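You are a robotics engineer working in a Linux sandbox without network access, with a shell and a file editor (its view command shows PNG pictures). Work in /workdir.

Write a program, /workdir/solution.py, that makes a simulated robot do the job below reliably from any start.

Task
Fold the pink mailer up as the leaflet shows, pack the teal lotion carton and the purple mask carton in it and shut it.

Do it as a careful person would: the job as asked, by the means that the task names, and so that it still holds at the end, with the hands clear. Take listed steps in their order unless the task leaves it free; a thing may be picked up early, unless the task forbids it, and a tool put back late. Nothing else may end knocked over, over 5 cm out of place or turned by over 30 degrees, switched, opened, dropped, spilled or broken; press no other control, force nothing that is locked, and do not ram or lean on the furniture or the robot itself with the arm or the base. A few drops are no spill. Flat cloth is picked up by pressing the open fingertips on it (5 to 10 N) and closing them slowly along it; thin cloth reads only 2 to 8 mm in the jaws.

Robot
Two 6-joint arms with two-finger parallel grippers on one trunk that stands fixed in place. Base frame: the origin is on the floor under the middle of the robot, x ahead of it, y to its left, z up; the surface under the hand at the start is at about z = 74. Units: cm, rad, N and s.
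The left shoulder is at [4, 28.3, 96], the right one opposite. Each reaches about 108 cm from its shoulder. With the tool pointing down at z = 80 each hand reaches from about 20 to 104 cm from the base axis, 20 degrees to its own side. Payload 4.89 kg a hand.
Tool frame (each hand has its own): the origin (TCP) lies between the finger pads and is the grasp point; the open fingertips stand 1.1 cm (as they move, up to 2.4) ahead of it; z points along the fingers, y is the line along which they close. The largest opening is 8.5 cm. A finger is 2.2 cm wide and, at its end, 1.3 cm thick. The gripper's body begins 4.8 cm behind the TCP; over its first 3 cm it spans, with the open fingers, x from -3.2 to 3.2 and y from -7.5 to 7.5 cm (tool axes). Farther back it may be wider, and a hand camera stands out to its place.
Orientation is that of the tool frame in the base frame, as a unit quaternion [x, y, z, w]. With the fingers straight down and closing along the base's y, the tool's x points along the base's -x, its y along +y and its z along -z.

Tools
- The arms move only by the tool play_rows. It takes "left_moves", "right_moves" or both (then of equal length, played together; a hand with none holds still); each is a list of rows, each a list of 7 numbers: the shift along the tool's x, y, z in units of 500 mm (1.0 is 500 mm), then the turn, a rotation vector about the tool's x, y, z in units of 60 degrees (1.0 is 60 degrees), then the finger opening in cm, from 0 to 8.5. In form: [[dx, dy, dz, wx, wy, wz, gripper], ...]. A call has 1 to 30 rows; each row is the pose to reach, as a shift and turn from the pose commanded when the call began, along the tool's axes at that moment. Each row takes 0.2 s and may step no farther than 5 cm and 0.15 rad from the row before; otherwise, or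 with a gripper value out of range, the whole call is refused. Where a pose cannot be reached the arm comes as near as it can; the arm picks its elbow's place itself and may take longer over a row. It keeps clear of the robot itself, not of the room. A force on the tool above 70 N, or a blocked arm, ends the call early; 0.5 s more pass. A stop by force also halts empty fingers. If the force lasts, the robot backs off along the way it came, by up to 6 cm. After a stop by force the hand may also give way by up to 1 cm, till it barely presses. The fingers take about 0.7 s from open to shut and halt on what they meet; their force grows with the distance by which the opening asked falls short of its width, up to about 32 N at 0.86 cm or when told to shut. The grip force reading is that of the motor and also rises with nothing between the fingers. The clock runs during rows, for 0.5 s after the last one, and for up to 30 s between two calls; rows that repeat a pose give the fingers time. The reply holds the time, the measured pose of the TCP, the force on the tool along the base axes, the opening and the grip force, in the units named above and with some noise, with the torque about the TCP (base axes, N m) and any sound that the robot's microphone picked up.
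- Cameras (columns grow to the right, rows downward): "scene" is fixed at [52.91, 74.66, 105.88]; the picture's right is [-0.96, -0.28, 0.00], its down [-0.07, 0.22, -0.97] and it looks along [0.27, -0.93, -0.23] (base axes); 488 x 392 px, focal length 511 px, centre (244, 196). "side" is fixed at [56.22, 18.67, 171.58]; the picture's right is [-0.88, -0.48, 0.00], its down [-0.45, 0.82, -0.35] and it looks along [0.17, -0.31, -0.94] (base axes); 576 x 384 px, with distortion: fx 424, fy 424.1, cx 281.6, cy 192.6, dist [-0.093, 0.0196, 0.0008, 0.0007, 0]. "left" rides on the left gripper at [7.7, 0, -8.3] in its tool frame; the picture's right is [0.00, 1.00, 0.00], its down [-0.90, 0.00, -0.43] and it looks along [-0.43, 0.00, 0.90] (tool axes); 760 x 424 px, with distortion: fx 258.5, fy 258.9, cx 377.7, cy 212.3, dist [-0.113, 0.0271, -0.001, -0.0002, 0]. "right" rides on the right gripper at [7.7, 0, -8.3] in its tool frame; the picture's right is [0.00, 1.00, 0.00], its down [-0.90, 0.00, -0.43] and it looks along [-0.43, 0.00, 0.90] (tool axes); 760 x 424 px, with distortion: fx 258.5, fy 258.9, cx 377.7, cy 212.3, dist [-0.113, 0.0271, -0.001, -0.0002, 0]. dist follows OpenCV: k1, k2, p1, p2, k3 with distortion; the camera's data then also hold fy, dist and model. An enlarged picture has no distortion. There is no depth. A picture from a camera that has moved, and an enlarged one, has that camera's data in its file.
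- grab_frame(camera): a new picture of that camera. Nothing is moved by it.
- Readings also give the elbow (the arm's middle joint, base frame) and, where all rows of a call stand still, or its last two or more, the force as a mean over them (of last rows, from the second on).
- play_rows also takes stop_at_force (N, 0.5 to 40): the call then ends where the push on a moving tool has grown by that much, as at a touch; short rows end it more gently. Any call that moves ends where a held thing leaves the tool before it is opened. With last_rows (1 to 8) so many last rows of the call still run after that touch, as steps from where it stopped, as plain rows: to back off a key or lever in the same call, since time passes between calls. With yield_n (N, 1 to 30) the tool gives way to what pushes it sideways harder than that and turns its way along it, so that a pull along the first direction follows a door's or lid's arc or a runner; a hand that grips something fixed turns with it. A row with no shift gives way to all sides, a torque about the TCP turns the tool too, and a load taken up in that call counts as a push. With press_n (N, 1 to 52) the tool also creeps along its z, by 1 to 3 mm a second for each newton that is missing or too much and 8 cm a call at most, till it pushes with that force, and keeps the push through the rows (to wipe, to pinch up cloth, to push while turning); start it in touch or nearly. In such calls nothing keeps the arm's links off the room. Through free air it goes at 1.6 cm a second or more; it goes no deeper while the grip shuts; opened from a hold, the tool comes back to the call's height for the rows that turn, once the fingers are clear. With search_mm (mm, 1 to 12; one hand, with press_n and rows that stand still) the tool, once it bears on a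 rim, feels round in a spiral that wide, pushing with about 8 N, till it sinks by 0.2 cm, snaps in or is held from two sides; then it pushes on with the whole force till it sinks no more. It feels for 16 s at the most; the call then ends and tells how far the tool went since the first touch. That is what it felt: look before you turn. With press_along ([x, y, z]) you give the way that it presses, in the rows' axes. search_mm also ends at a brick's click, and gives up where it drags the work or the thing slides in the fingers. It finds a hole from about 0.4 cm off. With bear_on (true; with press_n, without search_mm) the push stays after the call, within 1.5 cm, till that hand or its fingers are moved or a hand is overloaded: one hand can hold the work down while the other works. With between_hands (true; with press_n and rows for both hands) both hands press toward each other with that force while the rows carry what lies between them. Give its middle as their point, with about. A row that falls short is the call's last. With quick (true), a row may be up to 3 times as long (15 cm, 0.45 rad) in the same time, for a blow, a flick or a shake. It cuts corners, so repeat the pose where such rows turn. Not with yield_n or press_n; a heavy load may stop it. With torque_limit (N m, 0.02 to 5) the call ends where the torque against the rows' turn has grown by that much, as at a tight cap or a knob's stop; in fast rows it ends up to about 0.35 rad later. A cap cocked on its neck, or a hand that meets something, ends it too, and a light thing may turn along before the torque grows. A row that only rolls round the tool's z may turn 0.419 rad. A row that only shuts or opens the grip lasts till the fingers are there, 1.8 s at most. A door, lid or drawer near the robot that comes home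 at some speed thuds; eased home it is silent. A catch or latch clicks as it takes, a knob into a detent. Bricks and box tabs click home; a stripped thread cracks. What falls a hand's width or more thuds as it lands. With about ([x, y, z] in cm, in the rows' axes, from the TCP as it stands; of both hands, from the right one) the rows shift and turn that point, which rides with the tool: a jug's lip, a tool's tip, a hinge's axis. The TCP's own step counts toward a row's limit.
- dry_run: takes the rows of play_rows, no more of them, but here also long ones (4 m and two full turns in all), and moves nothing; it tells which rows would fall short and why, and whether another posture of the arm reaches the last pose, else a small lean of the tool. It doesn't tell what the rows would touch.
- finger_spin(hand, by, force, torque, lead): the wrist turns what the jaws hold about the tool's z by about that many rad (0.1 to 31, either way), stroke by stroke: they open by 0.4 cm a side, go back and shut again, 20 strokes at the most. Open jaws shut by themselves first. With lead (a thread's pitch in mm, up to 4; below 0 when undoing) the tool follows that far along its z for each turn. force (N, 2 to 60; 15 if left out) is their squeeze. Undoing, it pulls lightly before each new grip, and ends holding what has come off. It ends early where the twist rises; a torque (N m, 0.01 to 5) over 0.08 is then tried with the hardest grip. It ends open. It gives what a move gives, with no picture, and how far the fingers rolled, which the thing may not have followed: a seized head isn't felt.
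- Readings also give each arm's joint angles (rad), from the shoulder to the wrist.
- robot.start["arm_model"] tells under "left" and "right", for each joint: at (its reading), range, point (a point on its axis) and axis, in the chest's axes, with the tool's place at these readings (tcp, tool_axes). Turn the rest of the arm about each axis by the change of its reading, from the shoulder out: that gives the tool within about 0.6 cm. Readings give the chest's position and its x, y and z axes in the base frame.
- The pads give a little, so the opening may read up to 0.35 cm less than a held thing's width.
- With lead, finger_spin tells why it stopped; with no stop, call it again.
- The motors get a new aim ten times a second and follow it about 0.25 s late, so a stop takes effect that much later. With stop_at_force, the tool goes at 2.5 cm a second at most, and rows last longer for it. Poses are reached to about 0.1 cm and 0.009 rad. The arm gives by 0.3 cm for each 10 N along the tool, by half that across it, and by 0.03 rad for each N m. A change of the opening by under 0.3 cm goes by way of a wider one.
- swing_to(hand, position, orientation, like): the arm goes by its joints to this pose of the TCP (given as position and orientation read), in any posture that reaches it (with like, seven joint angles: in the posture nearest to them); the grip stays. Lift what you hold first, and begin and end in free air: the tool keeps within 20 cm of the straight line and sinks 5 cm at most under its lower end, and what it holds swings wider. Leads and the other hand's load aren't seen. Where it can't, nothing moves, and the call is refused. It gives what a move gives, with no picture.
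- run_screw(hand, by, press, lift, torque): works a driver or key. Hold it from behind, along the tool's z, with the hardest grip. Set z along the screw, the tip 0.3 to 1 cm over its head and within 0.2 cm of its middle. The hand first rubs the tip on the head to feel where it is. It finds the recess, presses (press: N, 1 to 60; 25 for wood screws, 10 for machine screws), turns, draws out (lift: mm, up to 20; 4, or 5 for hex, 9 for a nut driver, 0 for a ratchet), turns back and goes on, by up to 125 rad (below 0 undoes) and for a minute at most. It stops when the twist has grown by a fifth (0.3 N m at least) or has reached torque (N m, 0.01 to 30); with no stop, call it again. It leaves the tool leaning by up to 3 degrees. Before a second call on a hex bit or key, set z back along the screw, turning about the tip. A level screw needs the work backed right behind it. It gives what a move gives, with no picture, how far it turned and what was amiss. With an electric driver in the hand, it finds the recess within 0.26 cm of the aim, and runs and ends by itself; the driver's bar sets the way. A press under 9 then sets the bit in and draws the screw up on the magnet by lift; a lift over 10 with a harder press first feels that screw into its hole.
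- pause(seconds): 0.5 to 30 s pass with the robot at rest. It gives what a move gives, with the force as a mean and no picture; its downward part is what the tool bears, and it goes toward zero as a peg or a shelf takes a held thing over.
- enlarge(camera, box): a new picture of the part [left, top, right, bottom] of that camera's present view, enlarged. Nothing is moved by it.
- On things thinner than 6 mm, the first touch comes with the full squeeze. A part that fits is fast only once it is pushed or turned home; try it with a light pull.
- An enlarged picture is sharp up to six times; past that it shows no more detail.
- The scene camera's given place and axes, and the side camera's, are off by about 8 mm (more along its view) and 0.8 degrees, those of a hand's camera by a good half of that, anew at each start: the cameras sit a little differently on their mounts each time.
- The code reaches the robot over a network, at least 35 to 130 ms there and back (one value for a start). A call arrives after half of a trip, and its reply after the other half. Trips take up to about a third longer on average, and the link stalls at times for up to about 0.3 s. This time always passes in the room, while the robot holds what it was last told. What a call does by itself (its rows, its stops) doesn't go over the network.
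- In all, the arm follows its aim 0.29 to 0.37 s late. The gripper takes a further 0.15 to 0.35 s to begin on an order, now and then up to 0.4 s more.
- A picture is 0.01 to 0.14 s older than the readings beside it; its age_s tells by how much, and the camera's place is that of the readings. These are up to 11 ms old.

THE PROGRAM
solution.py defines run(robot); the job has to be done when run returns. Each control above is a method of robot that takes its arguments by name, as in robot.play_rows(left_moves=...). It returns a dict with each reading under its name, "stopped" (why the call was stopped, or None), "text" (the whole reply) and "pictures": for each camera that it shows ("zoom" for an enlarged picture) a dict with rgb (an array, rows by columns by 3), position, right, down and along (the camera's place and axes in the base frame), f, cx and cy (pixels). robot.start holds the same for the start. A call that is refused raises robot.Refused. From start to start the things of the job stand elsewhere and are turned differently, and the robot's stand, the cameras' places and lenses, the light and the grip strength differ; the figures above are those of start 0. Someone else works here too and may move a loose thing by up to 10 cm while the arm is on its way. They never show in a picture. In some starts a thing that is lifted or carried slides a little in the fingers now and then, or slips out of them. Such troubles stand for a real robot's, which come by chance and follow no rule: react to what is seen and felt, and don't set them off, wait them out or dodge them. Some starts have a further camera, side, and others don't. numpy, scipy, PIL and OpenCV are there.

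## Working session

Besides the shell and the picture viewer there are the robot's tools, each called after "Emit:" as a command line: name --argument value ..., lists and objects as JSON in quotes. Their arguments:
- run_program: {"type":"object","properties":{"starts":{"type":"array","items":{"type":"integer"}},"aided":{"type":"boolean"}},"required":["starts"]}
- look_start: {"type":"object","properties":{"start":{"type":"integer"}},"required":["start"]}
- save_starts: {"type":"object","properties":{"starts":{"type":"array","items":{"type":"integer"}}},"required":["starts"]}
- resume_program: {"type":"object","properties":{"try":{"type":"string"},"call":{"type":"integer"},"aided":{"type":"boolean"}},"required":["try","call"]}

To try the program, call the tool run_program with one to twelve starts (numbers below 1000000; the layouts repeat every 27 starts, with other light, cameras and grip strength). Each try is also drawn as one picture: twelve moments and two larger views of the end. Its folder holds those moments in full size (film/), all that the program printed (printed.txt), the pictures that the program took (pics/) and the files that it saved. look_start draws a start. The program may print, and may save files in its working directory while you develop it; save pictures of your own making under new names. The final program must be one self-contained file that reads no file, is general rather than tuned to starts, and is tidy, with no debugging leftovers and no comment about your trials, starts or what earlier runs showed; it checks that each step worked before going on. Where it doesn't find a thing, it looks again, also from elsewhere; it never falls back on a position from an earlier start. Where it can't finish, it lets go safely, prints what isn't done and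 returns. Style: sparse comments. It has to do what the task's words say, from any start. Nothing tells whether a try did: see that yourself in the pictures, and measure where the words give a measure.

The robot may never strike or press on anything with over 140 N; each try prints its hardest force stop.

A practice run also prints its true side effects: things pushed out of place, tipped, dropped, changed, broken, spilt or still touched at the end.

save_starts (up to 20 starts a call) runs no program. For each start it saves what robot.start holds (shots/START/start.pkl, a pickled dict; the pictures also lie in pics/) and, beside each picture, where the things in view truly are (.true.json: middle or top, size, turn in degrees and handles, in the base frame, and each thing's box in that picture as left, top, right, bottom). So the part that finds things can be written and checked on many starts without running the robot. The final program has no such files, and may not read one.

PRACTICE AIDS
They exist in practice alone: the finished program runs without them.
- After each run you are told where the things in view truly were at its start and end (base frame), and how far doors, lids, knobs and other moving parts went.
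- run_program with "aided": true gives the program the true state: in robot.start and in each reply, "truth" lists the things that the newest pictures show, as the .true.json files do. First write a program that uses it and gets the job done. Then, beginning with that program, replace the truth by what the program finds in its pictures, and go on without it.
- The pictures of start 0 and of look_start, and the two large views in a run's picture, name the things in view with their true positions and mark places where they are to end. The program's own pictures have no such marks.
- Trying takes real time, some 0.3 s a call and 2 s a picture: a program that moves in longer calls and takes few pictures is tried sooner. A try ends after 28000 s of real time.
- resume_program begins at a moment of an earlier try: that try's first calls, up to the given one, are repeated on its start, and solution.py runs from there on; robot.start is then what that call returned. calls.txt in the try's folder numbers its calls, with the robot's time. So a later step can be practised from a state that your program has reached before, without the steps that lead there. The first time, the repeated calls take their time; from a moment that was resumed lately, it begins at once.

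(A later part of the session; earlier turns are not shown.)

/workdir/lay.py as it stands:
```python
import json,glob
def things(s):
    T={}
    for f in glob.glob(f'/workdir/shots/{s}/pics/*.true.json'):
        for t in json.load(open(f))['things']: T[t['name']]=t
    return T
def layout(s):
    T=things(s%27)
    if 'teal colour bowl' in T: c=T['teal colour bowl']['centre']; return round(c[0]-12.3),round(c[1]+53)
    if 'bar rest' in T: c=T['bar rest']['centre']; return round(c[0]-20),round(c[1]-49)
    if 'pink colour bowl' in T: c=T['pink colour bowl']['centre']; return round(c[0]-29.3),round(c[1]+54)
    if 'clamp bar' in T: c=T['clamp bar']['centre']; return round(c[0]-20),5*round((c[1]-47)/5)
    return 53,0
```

```bash
cd /workdir && sed -n '/=== step 1/,/NOTE held/p' runs/060_start0/log.txt | grep -v "^   TRUE\|LEAF" | cut -c1-175 | head -50; echo; sed -n '/=== step 1/,/NOTE held/p' runs/060_start22/log.txt | grep "slide\|SEE\|NOTE" | cut -c1-175 | head -24;  echo; sed -n '/=== step 1/,/NOTE held/p' runs/060_start23/log.txt | grep "slide\|SEE\|NOTE" | cut -c1-175 | head -24
```

```text
=== step 1 fold the back wall up after call 9
  NOTE draw front 11.1
#10 t22 slide:1149 l[70.9  5.2 88. ] r[ 86.4 -22.4  87.9] lF[ 0. -0.  0.]g0.02 rF[ 0.  0. -0.]g0.00 | [77.8, -5.4, 74.2] -61 t1    
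#11 t24 slide:1152 l[70.9  5.1 79.6] r[ 86.5 -22.4  79.5] lF[ 0. -0.  0.]g0.02 rF[-0. -0. -2.]g0.00 | [77.8, -5.3, 74.2] -61 t1    
#12 t25 slide:1153 l[71.   5.2 77.6] r[ 86.5 -22.4  77.6] lF[-0.  0.  1.]g0.02 rF[ 0. -0.  0.]g0.00 | [77.8, -5.2, 74.2] -61 t1    
#13 t27 slide:1155 l[71.   5.2 76.8] r[ 86.5 -22.5  76.8] lF[-1. -1. 12.]g0.02 rF[-0. -0. 11.]g0.00 | [77.8, -5.2, 74.2] -61 t1 ro=-2   
#14 t31 slide:1156 l[60.3  5.2 76.8] r[ 75.8 -22.5  76.8] lF[ 5.  2. 12.]g0.02 rF[ 4. -2. 10.]g0.00 | [69.9, -5.3, 74.2] -61 t1 ro=-2   
#15 t33 slide:1158 l[60.   5.2 87.2] r[ 75.6 -22.4  87.2] lF[-0. -0.  0.]g0.02 rF[ 0. -0.  0.]g0.00 | [69.8, -5.2, 74.2] -61 t1    
#16 t36 stand_by:722 l[57.3 26.  98.2] r[ 57.4 -26.   98.1] lF[-1.  0.  0.]g0.02 rF[-1.  0.  0.]g0.00 | [69.8, -5.2, 74.2] -61 t1    
  SEE True n2 q[0.88] 0.1s [69.83 -5.01] -61.3  
  NOTE draw front 3.2
#19 t40 slide:1149 l[83.   8.8 87.9] r[ 78.  -21.9  88. ] lF[ 1. -1.  0.]g0.02 rF[ 0. -0.  0.]g0.00 | [69.8, -5.2, 74.2] -62 t1 rw=-2   
#20 t42 slide:1152 l[83.   8.8 79.5] r[ 77.9 -21.9  79.5] lF[0. 0. 0.]g0.02 rF[0. 0. 0.]g0.00 | [69.8, -5.2, 74.2] -62 t1 rw=-2   
#21 t43 slide:1153 l[83.   8.8 77.6] r[ 77.9 -21.9  77.6] lF[-0.  0. -1.]g0.02 rF[0. 0. 0.]g0.00 | [69.8, -5.1, 74.2] -62 t1 rw=-2   
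#22 t45 slide:1155 l[83.   8.8 76.9] r[ 77.9 -21.9  76.8] lF[-2.  0. 12.]g0.02 rF[-1.  1. 11.]g0.00 | [69.8, -5.1, 74.3] -62 t1 T=2 lbe=1 ro=-3 ri=2 rw=-2   
#23 t48 slide:1156 l[76.8  8.8 76.8] r[ 71.8 -22.   76.8] lF[ 4.  3. 12.]g0.02 rF[ 4. -2. 10.]g0.00 | [64.6, -5.4, 74.3] -60 t1 T=2 lbe=1 ro=-3 ri=1 rw=-2   
#24 t50 slide:1158 l[76.6  8.8 87.2] r[ 71.6 -21.9  87.3] lF[ 1. -0.  0.]g0.02 rF[ 0. -0. -0.]g0.00 | [65.3, 1.3, 74.1] -87 t0 B=2 L=6 T=5 lbe=1   
#25 t52 stand_by:722 l[57.6 25.9 98.2] r[ 57.3 -25.9  98.2] lF[-1.  0.  0.]g0.02 rF[-1. -0.  0.]g0.00 | [65.3, 1.3, 74.1] -87 t0 lbe=1   
  SEE True n2 q[0.08, 0.75] 0.3s [65.36 1.48] -86.5  
  NOTE draw front 0.2
#28 t57 slide:1149 l[82.7  8.2 87.8] r[ 65.8 -17.8  88. ] lF[ 1. -0.  0.]g0.02 rF[0. 0. 0.]g0.00 | [65.3, 1.3, 74.1] -87 t0 B=2 L=6 T=5 lbe=1   
#29 t58 slide:1152 l[82.7  8.3 79.3] r[ 65.8 -17.8  79.5] lF[-0.  0. -0.]g0.02 rF[1. 0. 0.]g0.00 | [65.3, 1.3, 74.1] -87 t0 B=2 L=6 T=5 lbe=1   
#30 t60 slide:1153 l[82.7  8.3 77.6] r[ 65.8 -17.8  77.6] lF[1. 1. 3.]g0.02 rF[ 0. -1.  0.]g0.00 | [65.2, 1.3, 74.2] -87 t0 L=6 T=9 lbe=1   
#31 t62 slide:1155 l[82.7  8.3 76.9] r[ 65.8 -17.8  76.8] lF[-0.  0. 15.]g0.02 rF[-3. -1. 11.]g0.00 | [65.2, 1.3, 74.2] -87 t0 L=1 T=14 lbe=1   
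#32 t64 slide:1156 l[78.7  8.3 76.9] r[ 61.9 -17.8  76.8] lF[ 6.  2. 14.]g0.02 rF[ 6. -1. 12.]g0.00 | [61.8, 1.2, 74.2] -86 t0 L=1 T=14 lbe=1   
#33 t66 slide:1158 l[78.4  8.2 87.1] r[ 61.5 -17.8  87.2] lF[0. 0. 1.]g0.02 rF[-1. -0.  0.]g0.00 | [61.8, 1.2, 74.1] -86 t0 B=2 L=6 T=7 lbe=1   
#34 t70 stand_by:722 l[57.2 25.9 98. ] r[ 57.4 -26.   98.1] lF[-1.  0. -0.]g0.02 rF[-0. -0. -0.]g0.00 | [61.8, 1.2, 74.1] -86 t0 lbe=1   
  SEE True n2 q[0.73] 0.1s [61.85 1.34] -85.8  
  NOTE draw front -3.2
#37 t74 take_wall:950 r[52.1  0.6 85.2] lF[ 0. -0.  0.]g0.02 rF[0. 0. 0.]g8.53 | [61.8, 1.2, 74.1] -86 t0 B=2 lbe=1   
  SEE True n2 q[0.68] 0.1s [61.85 1.46] -85.9  
#40 t76 take_wall:958 r[52.1  0.9 76.2] lF[ 1. -0. -0.]g0.02 rF[0. 1. 0.]g8.53 | [61.8, 1.2, 74.1] -86 t0 B=2 lbe=1   
#41 t79 take_wall:959 r[53.8  1.  78.2] lF[ 0. -0.  0.]g0.02 rF[ 2. -0.  3.]g0.71 | [64.1, 1.4, 74.1] -86 t0 F=35 B=2 lbe=1   
#42 t80 take_wall:960 r[53.8  1.  78.2] lF[ 0. -0. -0.]g0.02 rF[ 3. -0.  3.]g0.71 | [64.1, 1.4, 74.1] -86 t0 F=35 B=2 lbe=1   
#43 t84 take_wall:962 r[60.4  1.4 80.6] lF[-1. -1.  0.]g0.02 rF[-8. -0. 18.]g0.33 | [65.3, 1.4, 74.1] -86 t0 F=92 B=2 lbe=1   
#44 t85 pinch:1213 r[60.4  1.4 80.6] lF[-0.  0.  0.]g0.02 rF[-8.  0. 18.]g0.33 | [65.3, 1.4, 74.1] -86 t0 F=93 B=2 lbe=1   
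#45 t89 take_wall:964 r[61.3  1.4 77.9] lF[-0.  0. -0.]g0.02 rF[ 9.  1. 27.]g1.57 | [67.6, 1.5, 74.1] -86 t0 F=71 B=2 lbe=1   
#46 t91 pinch:1213 r[60.8  1.2 76.8] lF[ 0. -0. -0.]g0.02 rF[ 6.  0. 15.]g0.30 | [66.0, 1.3, 74.1] -86 t0 F=89 B=2 lbe=1   
#47 t93 take_wall:966 r[61.   1.2 76.8] lF[ 1. -0. -0.]g0.02 rF[ 2. -0.  2.]g0.30 | [65.7, 1.2, 74.2] -86 t0 F=99 B=2 lbe=1   
#48 t95 watch:1034 l[74.2 12.7 93. ] lF[ 1. -0. -0.]g8.54 rF[-0.  0.  1.]g0.30 | [65.7, 1.2, 74.2] -86 t1 F=99 B=3 lbe=1   
  SEE True n1 q[0.47] 0.1s [65.70 1.23] -85.8 F=100 
  NOTE held right t 95 [-0.3  0.1  0.3] skew 1 [ 0.  28.  -0.1]

  NOTE draw front 18.5
#19 t33 slide:1149 l[73.5 18.2 87.9] r[74.  -8.9 88. ] lF[ 0. -0.  0.]g0.00 rF[0. 0. 0.]g0.00 | [82.1, 0.1, 74.3] -70 t1 ro=-1   
#20 t35 slide:1152 l[73.4 18.2 79.4] r[74.  -8.8 79.3] lF[-1.  0.  0.]g0.00 rF[-1.  0. -1.]g0.00 | [82.4, 0.1, 74.2] -70 t1 ro=-1   
#21 t36 slide:1153 l[73.4 18.2 77.5] r[74.  -9.  77.5] lF[ 0. -0. -0.]g0.00 rF[ 0.  0. -1.]g0.00 | [82.6, 0.0, 74.3] -70 t1 ro=-1   
#22 t38 slide:1155 l[73.4 18.3 76.8] r[74.1 -9.  76.8] lF[-3.  0. 12.]g0.00 rF[ 0. -0. 12.]g0.00 | [82.8, 0.0, 74.3] -71 t0 B=2   
#23 t44 slide:1156 l[56.5 18.2 76.7] r[57.2 -9.2 76.7] lF[ 8.  0. 12.]g0.00 rF[ 6. -0. 11.]g0.00 | [76.5, 0.8, 74.2] -66 t1    
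#24 t46 slide:1158 l[56.3 18.2 87.2] r[56.9 -9.2 87.2] lF[ 1. -0.  0.]g0.00 rF[ 0.  0. -0.]g0.00 | [77.2, 0.8, 74.2] -67 t1    
  SEE True n2 q[0.04, 0.83] 0.4s [78.49 0.74] -66.3  
  NOTE draw front 16.3
#28 t52 slide:1149 l[70.4 18.4 87.8] r[ 82.7 -10.6  88.1] lF[ 1. -0. -0.]g0.00 rF[1. 0. 0.]g0.00 | [79.2, 0.8, 74.2] -67 t1    
#29 t54 slide:1152 l[70.4 18.4 79.4] r[ 82.5 -10.6  79.5] lF[0. 0. 0.]g0.00 rF[ 1. -0. -0.]g0.00 | [79.7, 0.7, 74.2] -67 t1    
#30 t55 slide:1153 l[70.4 18.4 77.5] r[ 82.6 -10.7  77.7] lF[ 0. -0.  0.]g0.00 rF[-0. -0. -0.]g0.00 | [80.2, 0.7, 74.2] -67 t1    
#31 t57 slide:1155 l[70.4 18.3 76.8] r[ 82.6 -10.7  76.8] lF[-2. -2. 13.]g0.00 rF[-3. -1. 10.]g0.00 | [80.5, 0.7, 74.2] -67 t0 B=3 rt=1   
#32 t62 slide:1156 l[56.4 18.4 76.8] r[ 68.6 -10.7  76.8] lF[ 5. -1. 14.]g0.00 rF[4. 1. 7.]g0.00 | [68.1, 1.0, 74.2] -66 t0 B=2   
#33 t64 slide:1158 l[56.4 18.4 87.1] r[ 68.4 -10.6  87.3] lF[ 0.  1. -0.]g0.00 rF[ 0.  0. -1.]g0.00 | [68.5, 1.0, 74.3] -66 t1    
  SEE True n2 q[0.27, 0.77] 0.4s [70.14 0.92] -66.0  
  NOTE draw front 8.0
#37 t71 slide:1149 l[74.3 10.4 88. ] r[ 77.1 -16.7  88.1] lF[ 1. -0.  0.]g0.00 rF[ 1.  0. -0.]g0.00 | [71.0, 0.9, 74.2] -67 t1 L=1   
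#38 t73 slide:1152 l[74.3 10.2 79.6] r[ 77.1 -16.8  79.9] lF[ 1. -0.  1.]g0.00 rF[-0. -0. -0.]g0.00 | [71.6, 0.8, 74.3] -67 t1 L=1   
#39 t74 slide:1153 l[74.3 10.3 77.7] r[ 77.  -16.8  77.8] lF[1. 0. 1.]g0.00 rF[0. 0. 0.]g0.00 | [72.2, 0.8, 74.2] -67 t1 L=1   
#40 t76 slide:1155 l[74.4 10.3 76.9] r[ 77.1 -16.8  76.9] lF[-0.  0. 12.]g0.00 rF[-0.  0.  8.]g0.00 | [72.6, 0.7, 74.2] -67 t1 ro=-2 lo=1 ri=1   
#41 t80 slide:1156 l[62.2 10.3 76.8] r[ 64.8 -16.9  76.7] lF[ 5.  1. 10.]g0.00 rF[4. 1. 5.]g0.00 | [65.2, 0.6, 74.2] -65 t1 lbe=1   
#42 t82 slide:1158 l[61.9 10.2 87.4] r[ 64.6 -16.8  87.2] lF[-0. -1.  0.]g0.00 rF[ 0.  0. -0.]g0.00 | [65.7, 0.6, 74.2] -65 t1 lbe=1   
  SEE True n2 q[0.09, 0.78] 0.3s [67.57 0.46] -65.2  

  NOTE draw front 19.4
#10 t20 slide:1149 l[79.  31.7 88. ] r[81.1 10.  87.9] lF[ 0. -0. -0.]g0.00 rF[ 0.  1. -0.]g0.01 | [80.9, 20.5, 74.4] -139 t1 L=1 rbe=1 ro=1   
#11 t22 slide:1152 l[79.  31.7 79.5] r[81.1 10.  79.5] lF[-0.  0.  1.]g0.00 rF[-0. -0.  0.]g0.01 | [80.9, 20.5, 74.3] -139 t1 L=1 rbe=1 ro=1   
#12 t23 slide:1153 l[79.  31.7 77.6] r[81.2 10.  77.6] lF[-0. -0.  0.]g0.00 rF[ 0.  0. -0.]g0.01 | [80.9, 20.5, 74.4] -140 t1 L=1 rbe=1 ro=1   
#13 t25 slide:1155 l[79.  31.7 76.9] r[81.1 10.  76.9] lF[-3. -0. 13.]g0.00 rF[-1. -1. 10.]g0.01 | [80.9, 20.5, 74.2] -140 t0 rbe=1   
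#14 t31 slide:1156 l[58.2 31.8 76.8] r[60.3 10.  76.8] lF[ 1.  0. 13.]g0.00 rF[ 5. -1. 11.]g0.01 | [62.6, 20.6, 74.2] -140 t1 F=-2 rfe=1   
#15 t32 slide:1156 l[56.8 31.8 76.7] r[58.8 10.  76.8] lF[ 5. -1. 10.]g0.00 rF[ 4. -1. 10.]g0.01 | [61.9, 20.6, 74.3] -141 t1 F=-1 rfe=1 ro=1   
#16 t34 slide:1158 l[56.5 31.7 87.2] r[58.6 10.  87.2] lF[-0. -0.  0.]g0.00 rF[0. 0. 1.]g0.01 | [61.9, 20.6, 74.3] -141 t1 F=-1 L=1 rbe=1 ro=1   
  SEE True n2 q[0.96] 0.1s [62.13 20.79] -141.4  
  NOTE draw front 0.8
#20 t42 slide:1149 l[60.8 31.9 87.9] r[76.2  1.7 88. ] lF[ 0.  0. -0.]g0.00 rF[ 1.  0. -0.]g0.01 | [62.2, 20.9, 74.1] -142 t0 L=1 T=-2 lw=2   
#21 t43 slide:1152 l[60.8 31.8 79.4] r[76.2  1.7 79.4] lF[-0. -1.  1.]g0.00 rF[-1.  0. -0.]g0.01 | [62.6, 21.1, 74.2] -142 t0 L=1 T=-2 lw=2   
#22 t44 slide:1153 l[60.7 31.9 77.5] r[76.2  1.7 77.5] lF[ 0.  0. -0.]g0.00 rF[0. 0. 0.]g0.01 | [62.9, 21.3, 74.2] -143 t0 L=1 T=-2 lw=1   
#23 t46 slide:1155 l[60.8 31.9 77. ] r[76.1  1.7 77.2] lF[0. 1. 3.]g0.00 rF[ 1. -1.  1.]g0.01 | [63.1, 21.5, 74.2] -143 t0 L=1 T=-2 lfe=1 lw=2   STOP stopped in row 5 (left ha
#24 t48 slide:1158 l[60.8 31.9 88. ] r[76.2  1.7 88. ] lF[-1.  0.  1.]g0.00 rF[1. 1. 0.]g0.01 | [63.4, 21.8, 74.1] -143 t0 L=1 T=-2 lw=2   
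  SEE True n2 q[0.98] 0.1s [63.94 22.26] -144.0  
  NOTE draw front 2.8
#28 t55 slide:1149 l[63.2 33.3 88. ] r[76.9  2.5 87.9] lF[ 0.  0. -0.]g0.00 rF[ 1.  0. -0.]g0.01 | [64.4, 22.9, 74.2] -145 t0 L=1 T=-2 lw=2   
#29 t56 slide:1152 l[63.2 33.4 79.6] r[77.   2.5 79.5] lF[ 0. -0. -0.]g0.00 rF[-0. -0. -0.]g0.01 | [64.6, 23.1, 74.2] -146 t0 L=1 T=-2 lw=2   
#30 t58 slide:1153 l[63.1 33.4 77.6] r[77.   2.5 77.6] lF[1. 0. 0.]g0.00 rF[ 1. -0. -0.]g0.01 | [64.7, 23.3, 74.1] -146 t0 L=1 T=-3 lw=2   
#31 t59 slide:1155 l[63.2 33.5 76.8] r[76.9  2.5 77.1] lF[-2.  1. 13.]g0.00 rF[1. 1. 6.]g0.01 | [65.0, 23.5, 74.2] -146 t0 L=1 T=-2 rfe=1 lfe=1 lw=2   
#32 t63 slide:1156 l[56.5 33.4 76.7] r[70.   2.5 77. ] lF[ 4.  0. 11.]g0.00 rF[-5. -4. 17.]g0.01 | [63.9, 23.8, 74.3] -145 t1 T=-2 rbe=2 rw=1   
#33 t65 slide:1158 l[56.3 33.4 87.2] r[70.1  2.5 87.3] lF[0. 0. 0.]g0.00 rF[-0.  0.  0.]g0.01 | [64.1, 24.1, 74.2] -145 t0 L=1 T=-2 rbe=1 lw=2   
  SEE True n2 q[0.21, 0.98] 0.4s [64.52 24.52] -145.6  
```

```bash
cd /workdir && sed -n 140,327p dev/see.py; cat t9.py | head -40
```

```text
class View:
    def __init__(self, picture, camera):
        self.camera, self.position = camera, vec(*picture['position'])
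        self.axes = np.array([picture['right'], picture['down'], picture['along']], float).T
        self.lens = picture['f'], picture.get('fy', picture['f']), picture['cx'], picture['cy'], *picture.get('dist', [0] * 5)
        rgb = cv2.GaussianBlur(picture['rgb'].astype(np.float32), (0, 0), .6)
        if camera.white is None:
            tint = np.log((rgb + 8) / (rgb[..., 1:2] + 8))
            grey = (np.abs(tint).max(2) < .22) & (rgb[..., 1] > np.median(rgb[..., 1]))
            camera.white = np.median(rgb[grey], axis=0)
        r, g, b = cv2.split(rgb / camera.white)
        self.light, self.red, self.blue = (r + g + b) / 3, np.log((r + .05) / (g + .05)), np.log((b + .05) / (g + .05))
        dark = cv2.morphologyEx((np.maximum(np.maximum(r, g), b) < .3).astype(np.uint8), cv2.MORPH_OPEN, np.ones((7, 7)))
        dark &= (np.abs(self.red) < .3) & (np.abs(self.blue) < .3)
        self.hidden = cv2.dilate(cv2.morphologyEx(dark, cv2.MORPH_CLOSE, np.ones((15, 15))), np.ones((5, 5))).astype(np.float32)
        self.colours = {
            'pink': (ramp(self.red, .1, .2) * ramp(self.red, .95, .8) * ramp(self.blue, .34, .24), r - g),
            'teal': (filled(ramp(self.red, -.25, -.55) * ramp(np.abs(self.blue), .4, .3)), (g - r) / (self.light + .6)),
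            'purple': (filled(ramp(self.blue - .3 * np.abs(self.red), .1, .24) * ramp(self.red, -.16, -.06) * ramp(self.red, .9, .7)),
                       (b - g) / (self.light + .6))}

    def project(self, points):
        fx, fy, cx, cy, k1, k2, p1, p2, k3 = self.lens
        mount = self.camera.mount
        axes, origin = self.axes @ rotv(mount[3:]), self.position + self.axes @ mount[:3]
        x, y, z = np.moveaxis((points - origin.astype(points.dtype)) @ axes.astype(points.dtype), -1, 0)
        z = np.maximum(z, .35 * np.hypot(x, y) + 1e-3)
        x, y = x / z, y / z
        r = x * x + y * y
        k = 1 + r * (k1 + r * (k2 + r * k3)) + 2 * (p1 * y + p2 * x)
        return np.stack([fx * (x * k + p2 * r) + cx, fy * (y * k + p1 * r) + cy], -1)

    def votes(self, colour):
        return (2 * self.colours[colour][0] - 1) * (1 - self.hidden)


def border(shape, state, view):
    """Rim points on the outline of the shape in this view, with their pixels and outward normals."""
    skin, along = shape.skin(state, view)
    rim = shape.rim(state) + skin
    pixels = view.project(rim)
    normals = (view.project(rim + .01 * along) - pixels) @ [[0, 1], [-1, 0]]
    normals /= np.linalg.norm(normals, axis=1)[:, None] + 1e-9
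    mask = shape.silhouette(pixels, view.hidden.shape, 3)

    def covered(by):
        return sample(mask, (pixels + by * normals)[None] * 3 + 1, 1)[0] > 0

    normals[covered(.9)] *= -1
    keep = np.flatnonzero(covered(-2.5) & ~covered(.9) & ~covered(3.5) & (shape.part > 0))
    return keep, skin[keep], pixels[keep], normals[keep]


def edges(shape, state, view, reach):
    """Where the colour really ends, along the normals of the shape's outline."""
    keep, skin, pixels, normals = border(shape, state, view)
    if not len(keep):
        return keep, skin, pixels, normals, 0
    steps = np.arange(-reach - 3, reach + 3.1, .5)
    zoom = np.maximum(1, 28 / np.linalg.norm(shape.rim(state)[keep] - view.position, axis=1))[:, None]
    lines = pixels[:, None] + steps[:, None] * (normals * zoom)[:, None]
    member, level = (sample(image, lines) for image in view.colours[shape.colour])
    hidden = sample(view.hidden, lines, 1)
    fall = level[:, 4:-8] - level[:, 8:-4]
    fits = (member[:, 1:-11] > .5) & (member[:, 11:-1] < .5) & (hidden[:, 1:-11] + hidden[:, 11:-1] == 0)
    best = np.argmax(fall * fits * (1 - .5 * np.abs(steps[6:-6]) / reach), axis=1)
    near = np.abs(np.arange(fall.shape[1]) - best[:, None]) <= 3
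    weights = np.maximum(fall - .4 * (fall * near).max(1)[:, None], 0) * near + 1e-9
    found = pixels + normals * zoom * (weights @ steps[6:-6] / weights.sum(1))[:, None]
    good = fits[np.arange(len(best)), best]
    return keep[good], skin[good], found[good], (normals / zoom)[good], (hidden[:, np.abs(steps) < 3].max(1) == 0).sum()


def fit(shape, views, guess, spread, calibrate=False, reaches=(12, 8, 6, 4, 3, 3)):
    """Refine the entries of the state named in spread; also gives the share of the outline that matches."""
    names, cameras = list(spread), list({id(v.camera): v.camera for v in views}.values()) if calibrate else []
    sigma = np.r_[[spread[n] for n in names], np.tile([.5, .5, .5, .01, .01, .01], len(cameras))]
    prior = np.r_[[guess.get(n, 0) for n in names], np.zeros(6 * len(cameras))]
    now = np.zeros(len(sigma))

    def state_at(scaled):
        values = prior + scaled * sigma
        for camera, mount in zip(cameras, values[len(names):].reshape(-1, 6)):
            camera.mount = mount
        return {**guess, **dict(zip(names, map(float, values)))}

    def misses(scaled):
        rim = shape.rim(state_at(scaled))
        return np.concatenate([((view.project(rim[keep] + skin) - found) * normals).sum(1)
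                               for view, (keep, skin, found, normals, _) in zip(views, seen)])

    for reach in reaches:
        seen = [edges(shape, state_at(now), view, reach) for view in views]
        miss = misses(now)
        slopes = np.column_stack([(misses(now + 1e-3 * e) - miss) / 1e-3 for e in np.eye(len(now))])
        step = np.zeros(len(now))
        for _ in range(4):
            weights = .2 / (1 + ((miss + slopes @ step) / (reach / 5)) ** 2)
            step = -np.linalg.solve(slopes.T * weights @ slopes + np.eye(len(now)), slopes.T @ (weights * miss) + now)
        now += step
    matched = (np.abs(misses(now)) < 1.5).sum()
    return state_at(now), matched / max(sum(s[-1] for s in seen), 40)


def probes(shape, state, view):
    """Pairs of points just inside and just outside the shape's outline, from its origin and in its own axes."""
    keep, _, _, normals = border(shape, state, view)
    pick = slice(None, None, len(keep) // 70 + 1)
    ray = shape.rim(state)[keep[pick]] - view.position
    ray /= np.linalg.norm(ray, axis=1)[:, None]
    out = normals[pick] @ view.axes[:, :2].T
    out -= ray * (out[:, 2] / np.minimum(ray[:, 2], -.3))[:, None]
    out = 1.2 * out / np.linalg.norm(out, axis=1)[:, None] @ rz(state['yaw'])
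    rim = shape.rim({**state, 'x': 0, 'y': 0, 'yaw': 0})[keep[pick]]
    return np.stack([rim - out, rim + out], 1).astype(np.float32)


def search(shape, views, state, xs, ys, yaws):
    """Coarse place of a shape: its colour just inside the outline and none just outside."""
    poses = np.stack(np.meshgrid(xs, ys, yaws), -1).reshape(-1, 3, 1).astype(np.float32)
    tests = [(view, probes(shape, state, view), cv2.GaussianBlur(view.votes(shape.colour), (0, 0), 2)) for view in views]
    for stride, kept in ((len(views) + 1, 1000), (1, 1)):
        x, y, yaw = poses.transpose(1, 0, 2)
        score, c, s = np.zeros(len(poses)), cos(yaw), sin(yaw)
        for view, pairs, votes in tests:
            u, v, z = pairs[::stride].reshape(-1, 3).T
            if len(u):
                seen = sample(votes, view.project(np.stack([x + c * u - s * v, y + s * u + c * v, 0 * x + z], -1)))
                score += (seen[:, ::2] - seen[:, 1::2]).mean(1)
        poses = poses[np.argsort(-score)[:kept]]
    return {**state, **dict(zip(('x', 'y', 'yaw'), map(float, poses.ravel())))}


def agreement(shape, views, state):
    """Area in square cm by which the shape's colour outweighs other colours within its outline."""
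    rim, total = shape.rim(state), 0.
    for view in views:
        mask = shape.silhouette(view.project(rim), view.hidden.shape)
        total += view.votes(shape.colour)[mask > 0].sum() * (np.linalg.norm(rim.mean(0) - view.position) / view.lens[0]) ** 2
    return total


def table_edge(views, top):
    """The table's near edge: a step in colour that runs across the robot's front in every view."""
    xs = np.arange(40, 85, .1)
    grid = np.stack(np.meshgrid(xs, np.arange(-45, 45, .5), top), -1)[:, :, 0]
    score = np.zeros(len(xs) - 8)
    for view in views:
        pixels = view.project(grid)
        masked = sample(np.maximum(view.hidden, view.colours['pink'][0]), pixels, 1) > .3
        planes = np.stack([sample(p, pixels) for p in (np.log(view.light + .05), 2 * view.red, 2 * view.blue)], -1)
        steps = np.ma.array(np.linalg.norm(planes[:, 8:] - planes[:, :-8], axis=2), mask=masked[:, 8:] | masked[:, :-8])
        score += np.log(np.where(steps.count(0) > 50, np.ma.median(steps, 0).filled(0), 0) + .03)
    score = np.maximum(score - np.median(score), 0)
    near = np.abs(xs[4:-4] - xs[4:-4][score.argmax()]) < .9
    weights = np.maximum(score - .6 * score.max(), 0) * near
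    return float(xs[4:-4] @ weights / weights.sum()) if score.max() > .5 * len(views) else None


class Plan:
    """Map of the table in half-centimetre cells."""
    grid = np.stack(np.meshgrid(np.arange(40, 115, .5), np.arange(-75, 75, .5)), -1)
    x, y = grid[..., 0], grid[..., 1]

    @classmethod
    def cells(cls, points):
        return (points[..., :2] - cls.grid[0, 0]) * 2

    @classmethod
    def cover(cls, shape, state):
        return shape.silhouette(cls.cells(shape.rim(state)), cls.x.shape) > 0

    @classmethod
    def local(cls, place):
        return np.moveaxis((cls.grid - place.origin[:2]) @ place.axes[:2, :2], -1, 0)

    @staticmethod
    def distance(mask):
        return cv2.distanceTransform((~mask).astype(np.uint8), cv2.DIST_L2, 5) / 2

    @classmethod
    def clutter(cls, views, top, known):
        """Cells that no view shows as bare table, apart from the known things."""
        bare = cls.distance(known) < 2
        for view in views:
            plain = (np.abs(view.red) < .16) & (np.abs(view.blue) < .16) & (view.light > .5)
            bare |= sample(plain.astype(np.float32), view.project(np.dstack([cls.grid, 0 * cls.x + top]))) > .5
        return cv2.morphologyEx((~bare).astype(np.uint8), cv2.MORPH_OPEN, np.ones((3, 3))) > 0
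exec(open('vt.py').read())
import pickle
L=pickle.load(open('leaflets.pkl','rb')); ims=[]
def px(p): return (int(200-p[1]*3.4), int(290-(p[0]-40)*3.4))
for s in (0,4,6,13,14,17,18,21,22,23):
    T=things(s); m=T['pink mailer']; st=dict(x=m['centre'][0],y=m['centre'][1],z=74,yaw=m['yaw']); e,o=layout(s)
    im=np.full((300,400,3),255,np.uint8); cv2.line(im,px((e,-60)),px((e,60)),(0,0,0))
    c=MAILER.corners(st)
    for k,f in enumerate(MAILER.first):
        n=MAILER.first[k+1] if k+1<len(MAILER.first) else len(c)
        cv2.polylines(im,[np.array([px(p) for p in c[f:n]])],True,(220,60,120))
    b=place_of(L[s]); cv2.polylines(im,[np.array([px(b.at(*p,0)) for p in ((-21,0),(21,0),(21,14),(-21,14))])],True,(0,0,200))
    for ca,col in ((TEAL,(0,150,150)),(PURPLE,(120,0,200))):
        t=T[ca.name]; cv2.fillPoly(im,[np.array([px(p) for p in ca.corners(dict(x=t['centre'][0],y=t['centre'][1],z=74,yaw=t['yaw']))[:4]])],col)
    cv2.circle(im,px((e+12.3,o-53)),22,(90,90,90)); cv2.circle(im,px((e+20,o+47)),12,(90,90,90))
    cv2.putText(im,f"{s} e{e} over{e-c[:,0].min():.1f} L{L[s]['x']:.0f} {L[s]['yaw']:.0f}",(5,15),0,.5,(0,0,0)); ims.append(im)
tile(ims,4)
```

```bash
cd /workdir && python3 t9.py && cat vt.py | head -40; for s in 22 23; do grep -h "NOTE\|PRINT\|LEAF" runs/060_start$s/log.txt | cut -c1-90 | head -20; done
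```

```text
import glob,json,time,sys
exec(open('/workdir/dev/core.py').read()); exec(open('/workdir/dev/see.py').read())
np.set_printoptions(precision=2, suppress=True, linewidth=170)
from lay import things,layout
def pic(f):
    c=json.load(open(f[:-4]+'.json')); c['rgb']=cv2.imread(f)[...,::-1].copy(); return c
def views_of(files,cams=None):
    cams=cams or {h:Camera() for h in HANDS}; o=[]
    for f in files:
        p=pic(f); v=View(p,cams['left' if 'left' in f else 'right']); v.rgb=p['rgb']; o.append(v)
    return o,cams
def overlay(v,items,zoom=1,crop=None):
    im=cv2.resize(v.rgb,None,fx=zoom,fy=zoom,interpolation=cv2.INTER_CUBIC); P=[]
    for shape,st in items:
        keep,skin,px,n=border(shape,st,v); k2,_,found,_,_=edges(shape,st,v,3); P+=list(v.project(shape.rim(st)))
        for p in px: cv2.circle(im,tuple(np.round(((p+.5)*zoom-.5)*8).astype(int)),8,(0,0,255),-1,cv2.LINE_AA,3)
        for p in found: cv2.circle(im,tuple(np.round(((p+.5)*zoom-.5)*8).astype(int)),6,(255,255,0),-1,cv2.LINE_AA,3)
    if crop:
        c=(np.min(P,0)+np.max(P,0))/2*zoom; im=cv2.getRectSubPix(im,crop,tuple(map(float,c)))
    return im
def tile(ims,n,out='m.png'):
    ims=list(ims)+[ims[0]*0]*(-len(ims)%n)
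    cv2.imwrite(out,np.vstack([np.hstack(ims[i:i+n]) for i in range(0,len(ims),n)])[...,::-1])
def fmt(st): return ' '.join(f'{k}={v:.2f}' for k,v in st.items())
  LEAF True [0.93] [99.84 -1.95] -99.1  [-6.5  6.6]
  NOTE draw front 18.5
  LEAF True [0.99] [98.10 -0.28] -96.0  [-6.4  6.4]
  NOTE draw front 16.3
  LEAF True [0.96] [89.84 0.32] -95.4  [-6.1  6.3]
  NOTE draw front 8.0
  LEAF True [0.98] [87.41 0.37] -94.6  [-5.7  6.2]
  NOTE draw front 5.5
  LEAF True [0.97] [85.95 -0.48] -95.4  [-5.6  6.1]
  NOTE draw front 3.8
  LEAF True [1.0] [87.48 -0.29] -91.1  [-5.4  5.6]
  NOTE draw front 5.1
  LEAF True [1.01] [86.75 -0.44] -89.4  [-5.2  5.5]
PRINT free the blank from the leaflet: the blank does not slide
  LEAF True [1.01] [90.16 -0.31] -90.0  [-5.   5.4]
PRINT fold the back wall up: could not free the blank from the leaflet
  NOTE draw front 10.2
  LEAF True [1.0] [90.78 0.74] -90.1  [-4.6  5.3]
  NOTE draw front 8.2
  LEAF True [1.02] [94.91 0.53] -92.1  [-4.3  5.1]
  LEAF True [0.79] [101.90 7.98] -90.2  [-2.3  1.4]
  NOTE draw front 19.4
  LEAF True [0.8] [83.54 6.66] -89.7  [-7.6  0.4]
  NOTE draw front 0.8
  LEAF True [0.88] [84.53 6.93] -89.6  [-7.8  0.9]
  NOTE draw front 2.8
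  LEAF True [0.9] [84.68 8.70] -89.6  [-7.7  1.1]
  NOTE draw front 3.4
  LEAF True [0.9] [83.30 9.87] -89.3  [-7.9  1.5]
  NOTE draw front 2.7
  LEAF True [0.92] [82.93 10.59] -86.3  [-8.4  2.3]
  NOTE draw front 3.4
  LEAF True [0.89] [79.32 11.16] -79.9  [-8.7  3. ]
PRINT free the blank from the leaflet: the blank does not slide
  LEAF True [0.9] [79.33 11.08] -79.5  [-8.8  3. ]
PRINT fold the back wall up: could not free the blank from the leaflet
  NOTE draw right inner -6.3
  LEAF True [0.84] [86.69 11.08] -77.7  [-8.5  3.4]
  NOTE held right t 158 [3.  0.  0.3] skew -21 [17.3 25.5 -0.1]
PRINT free the blank from the leaflet: a move was stopped: out of reach
```

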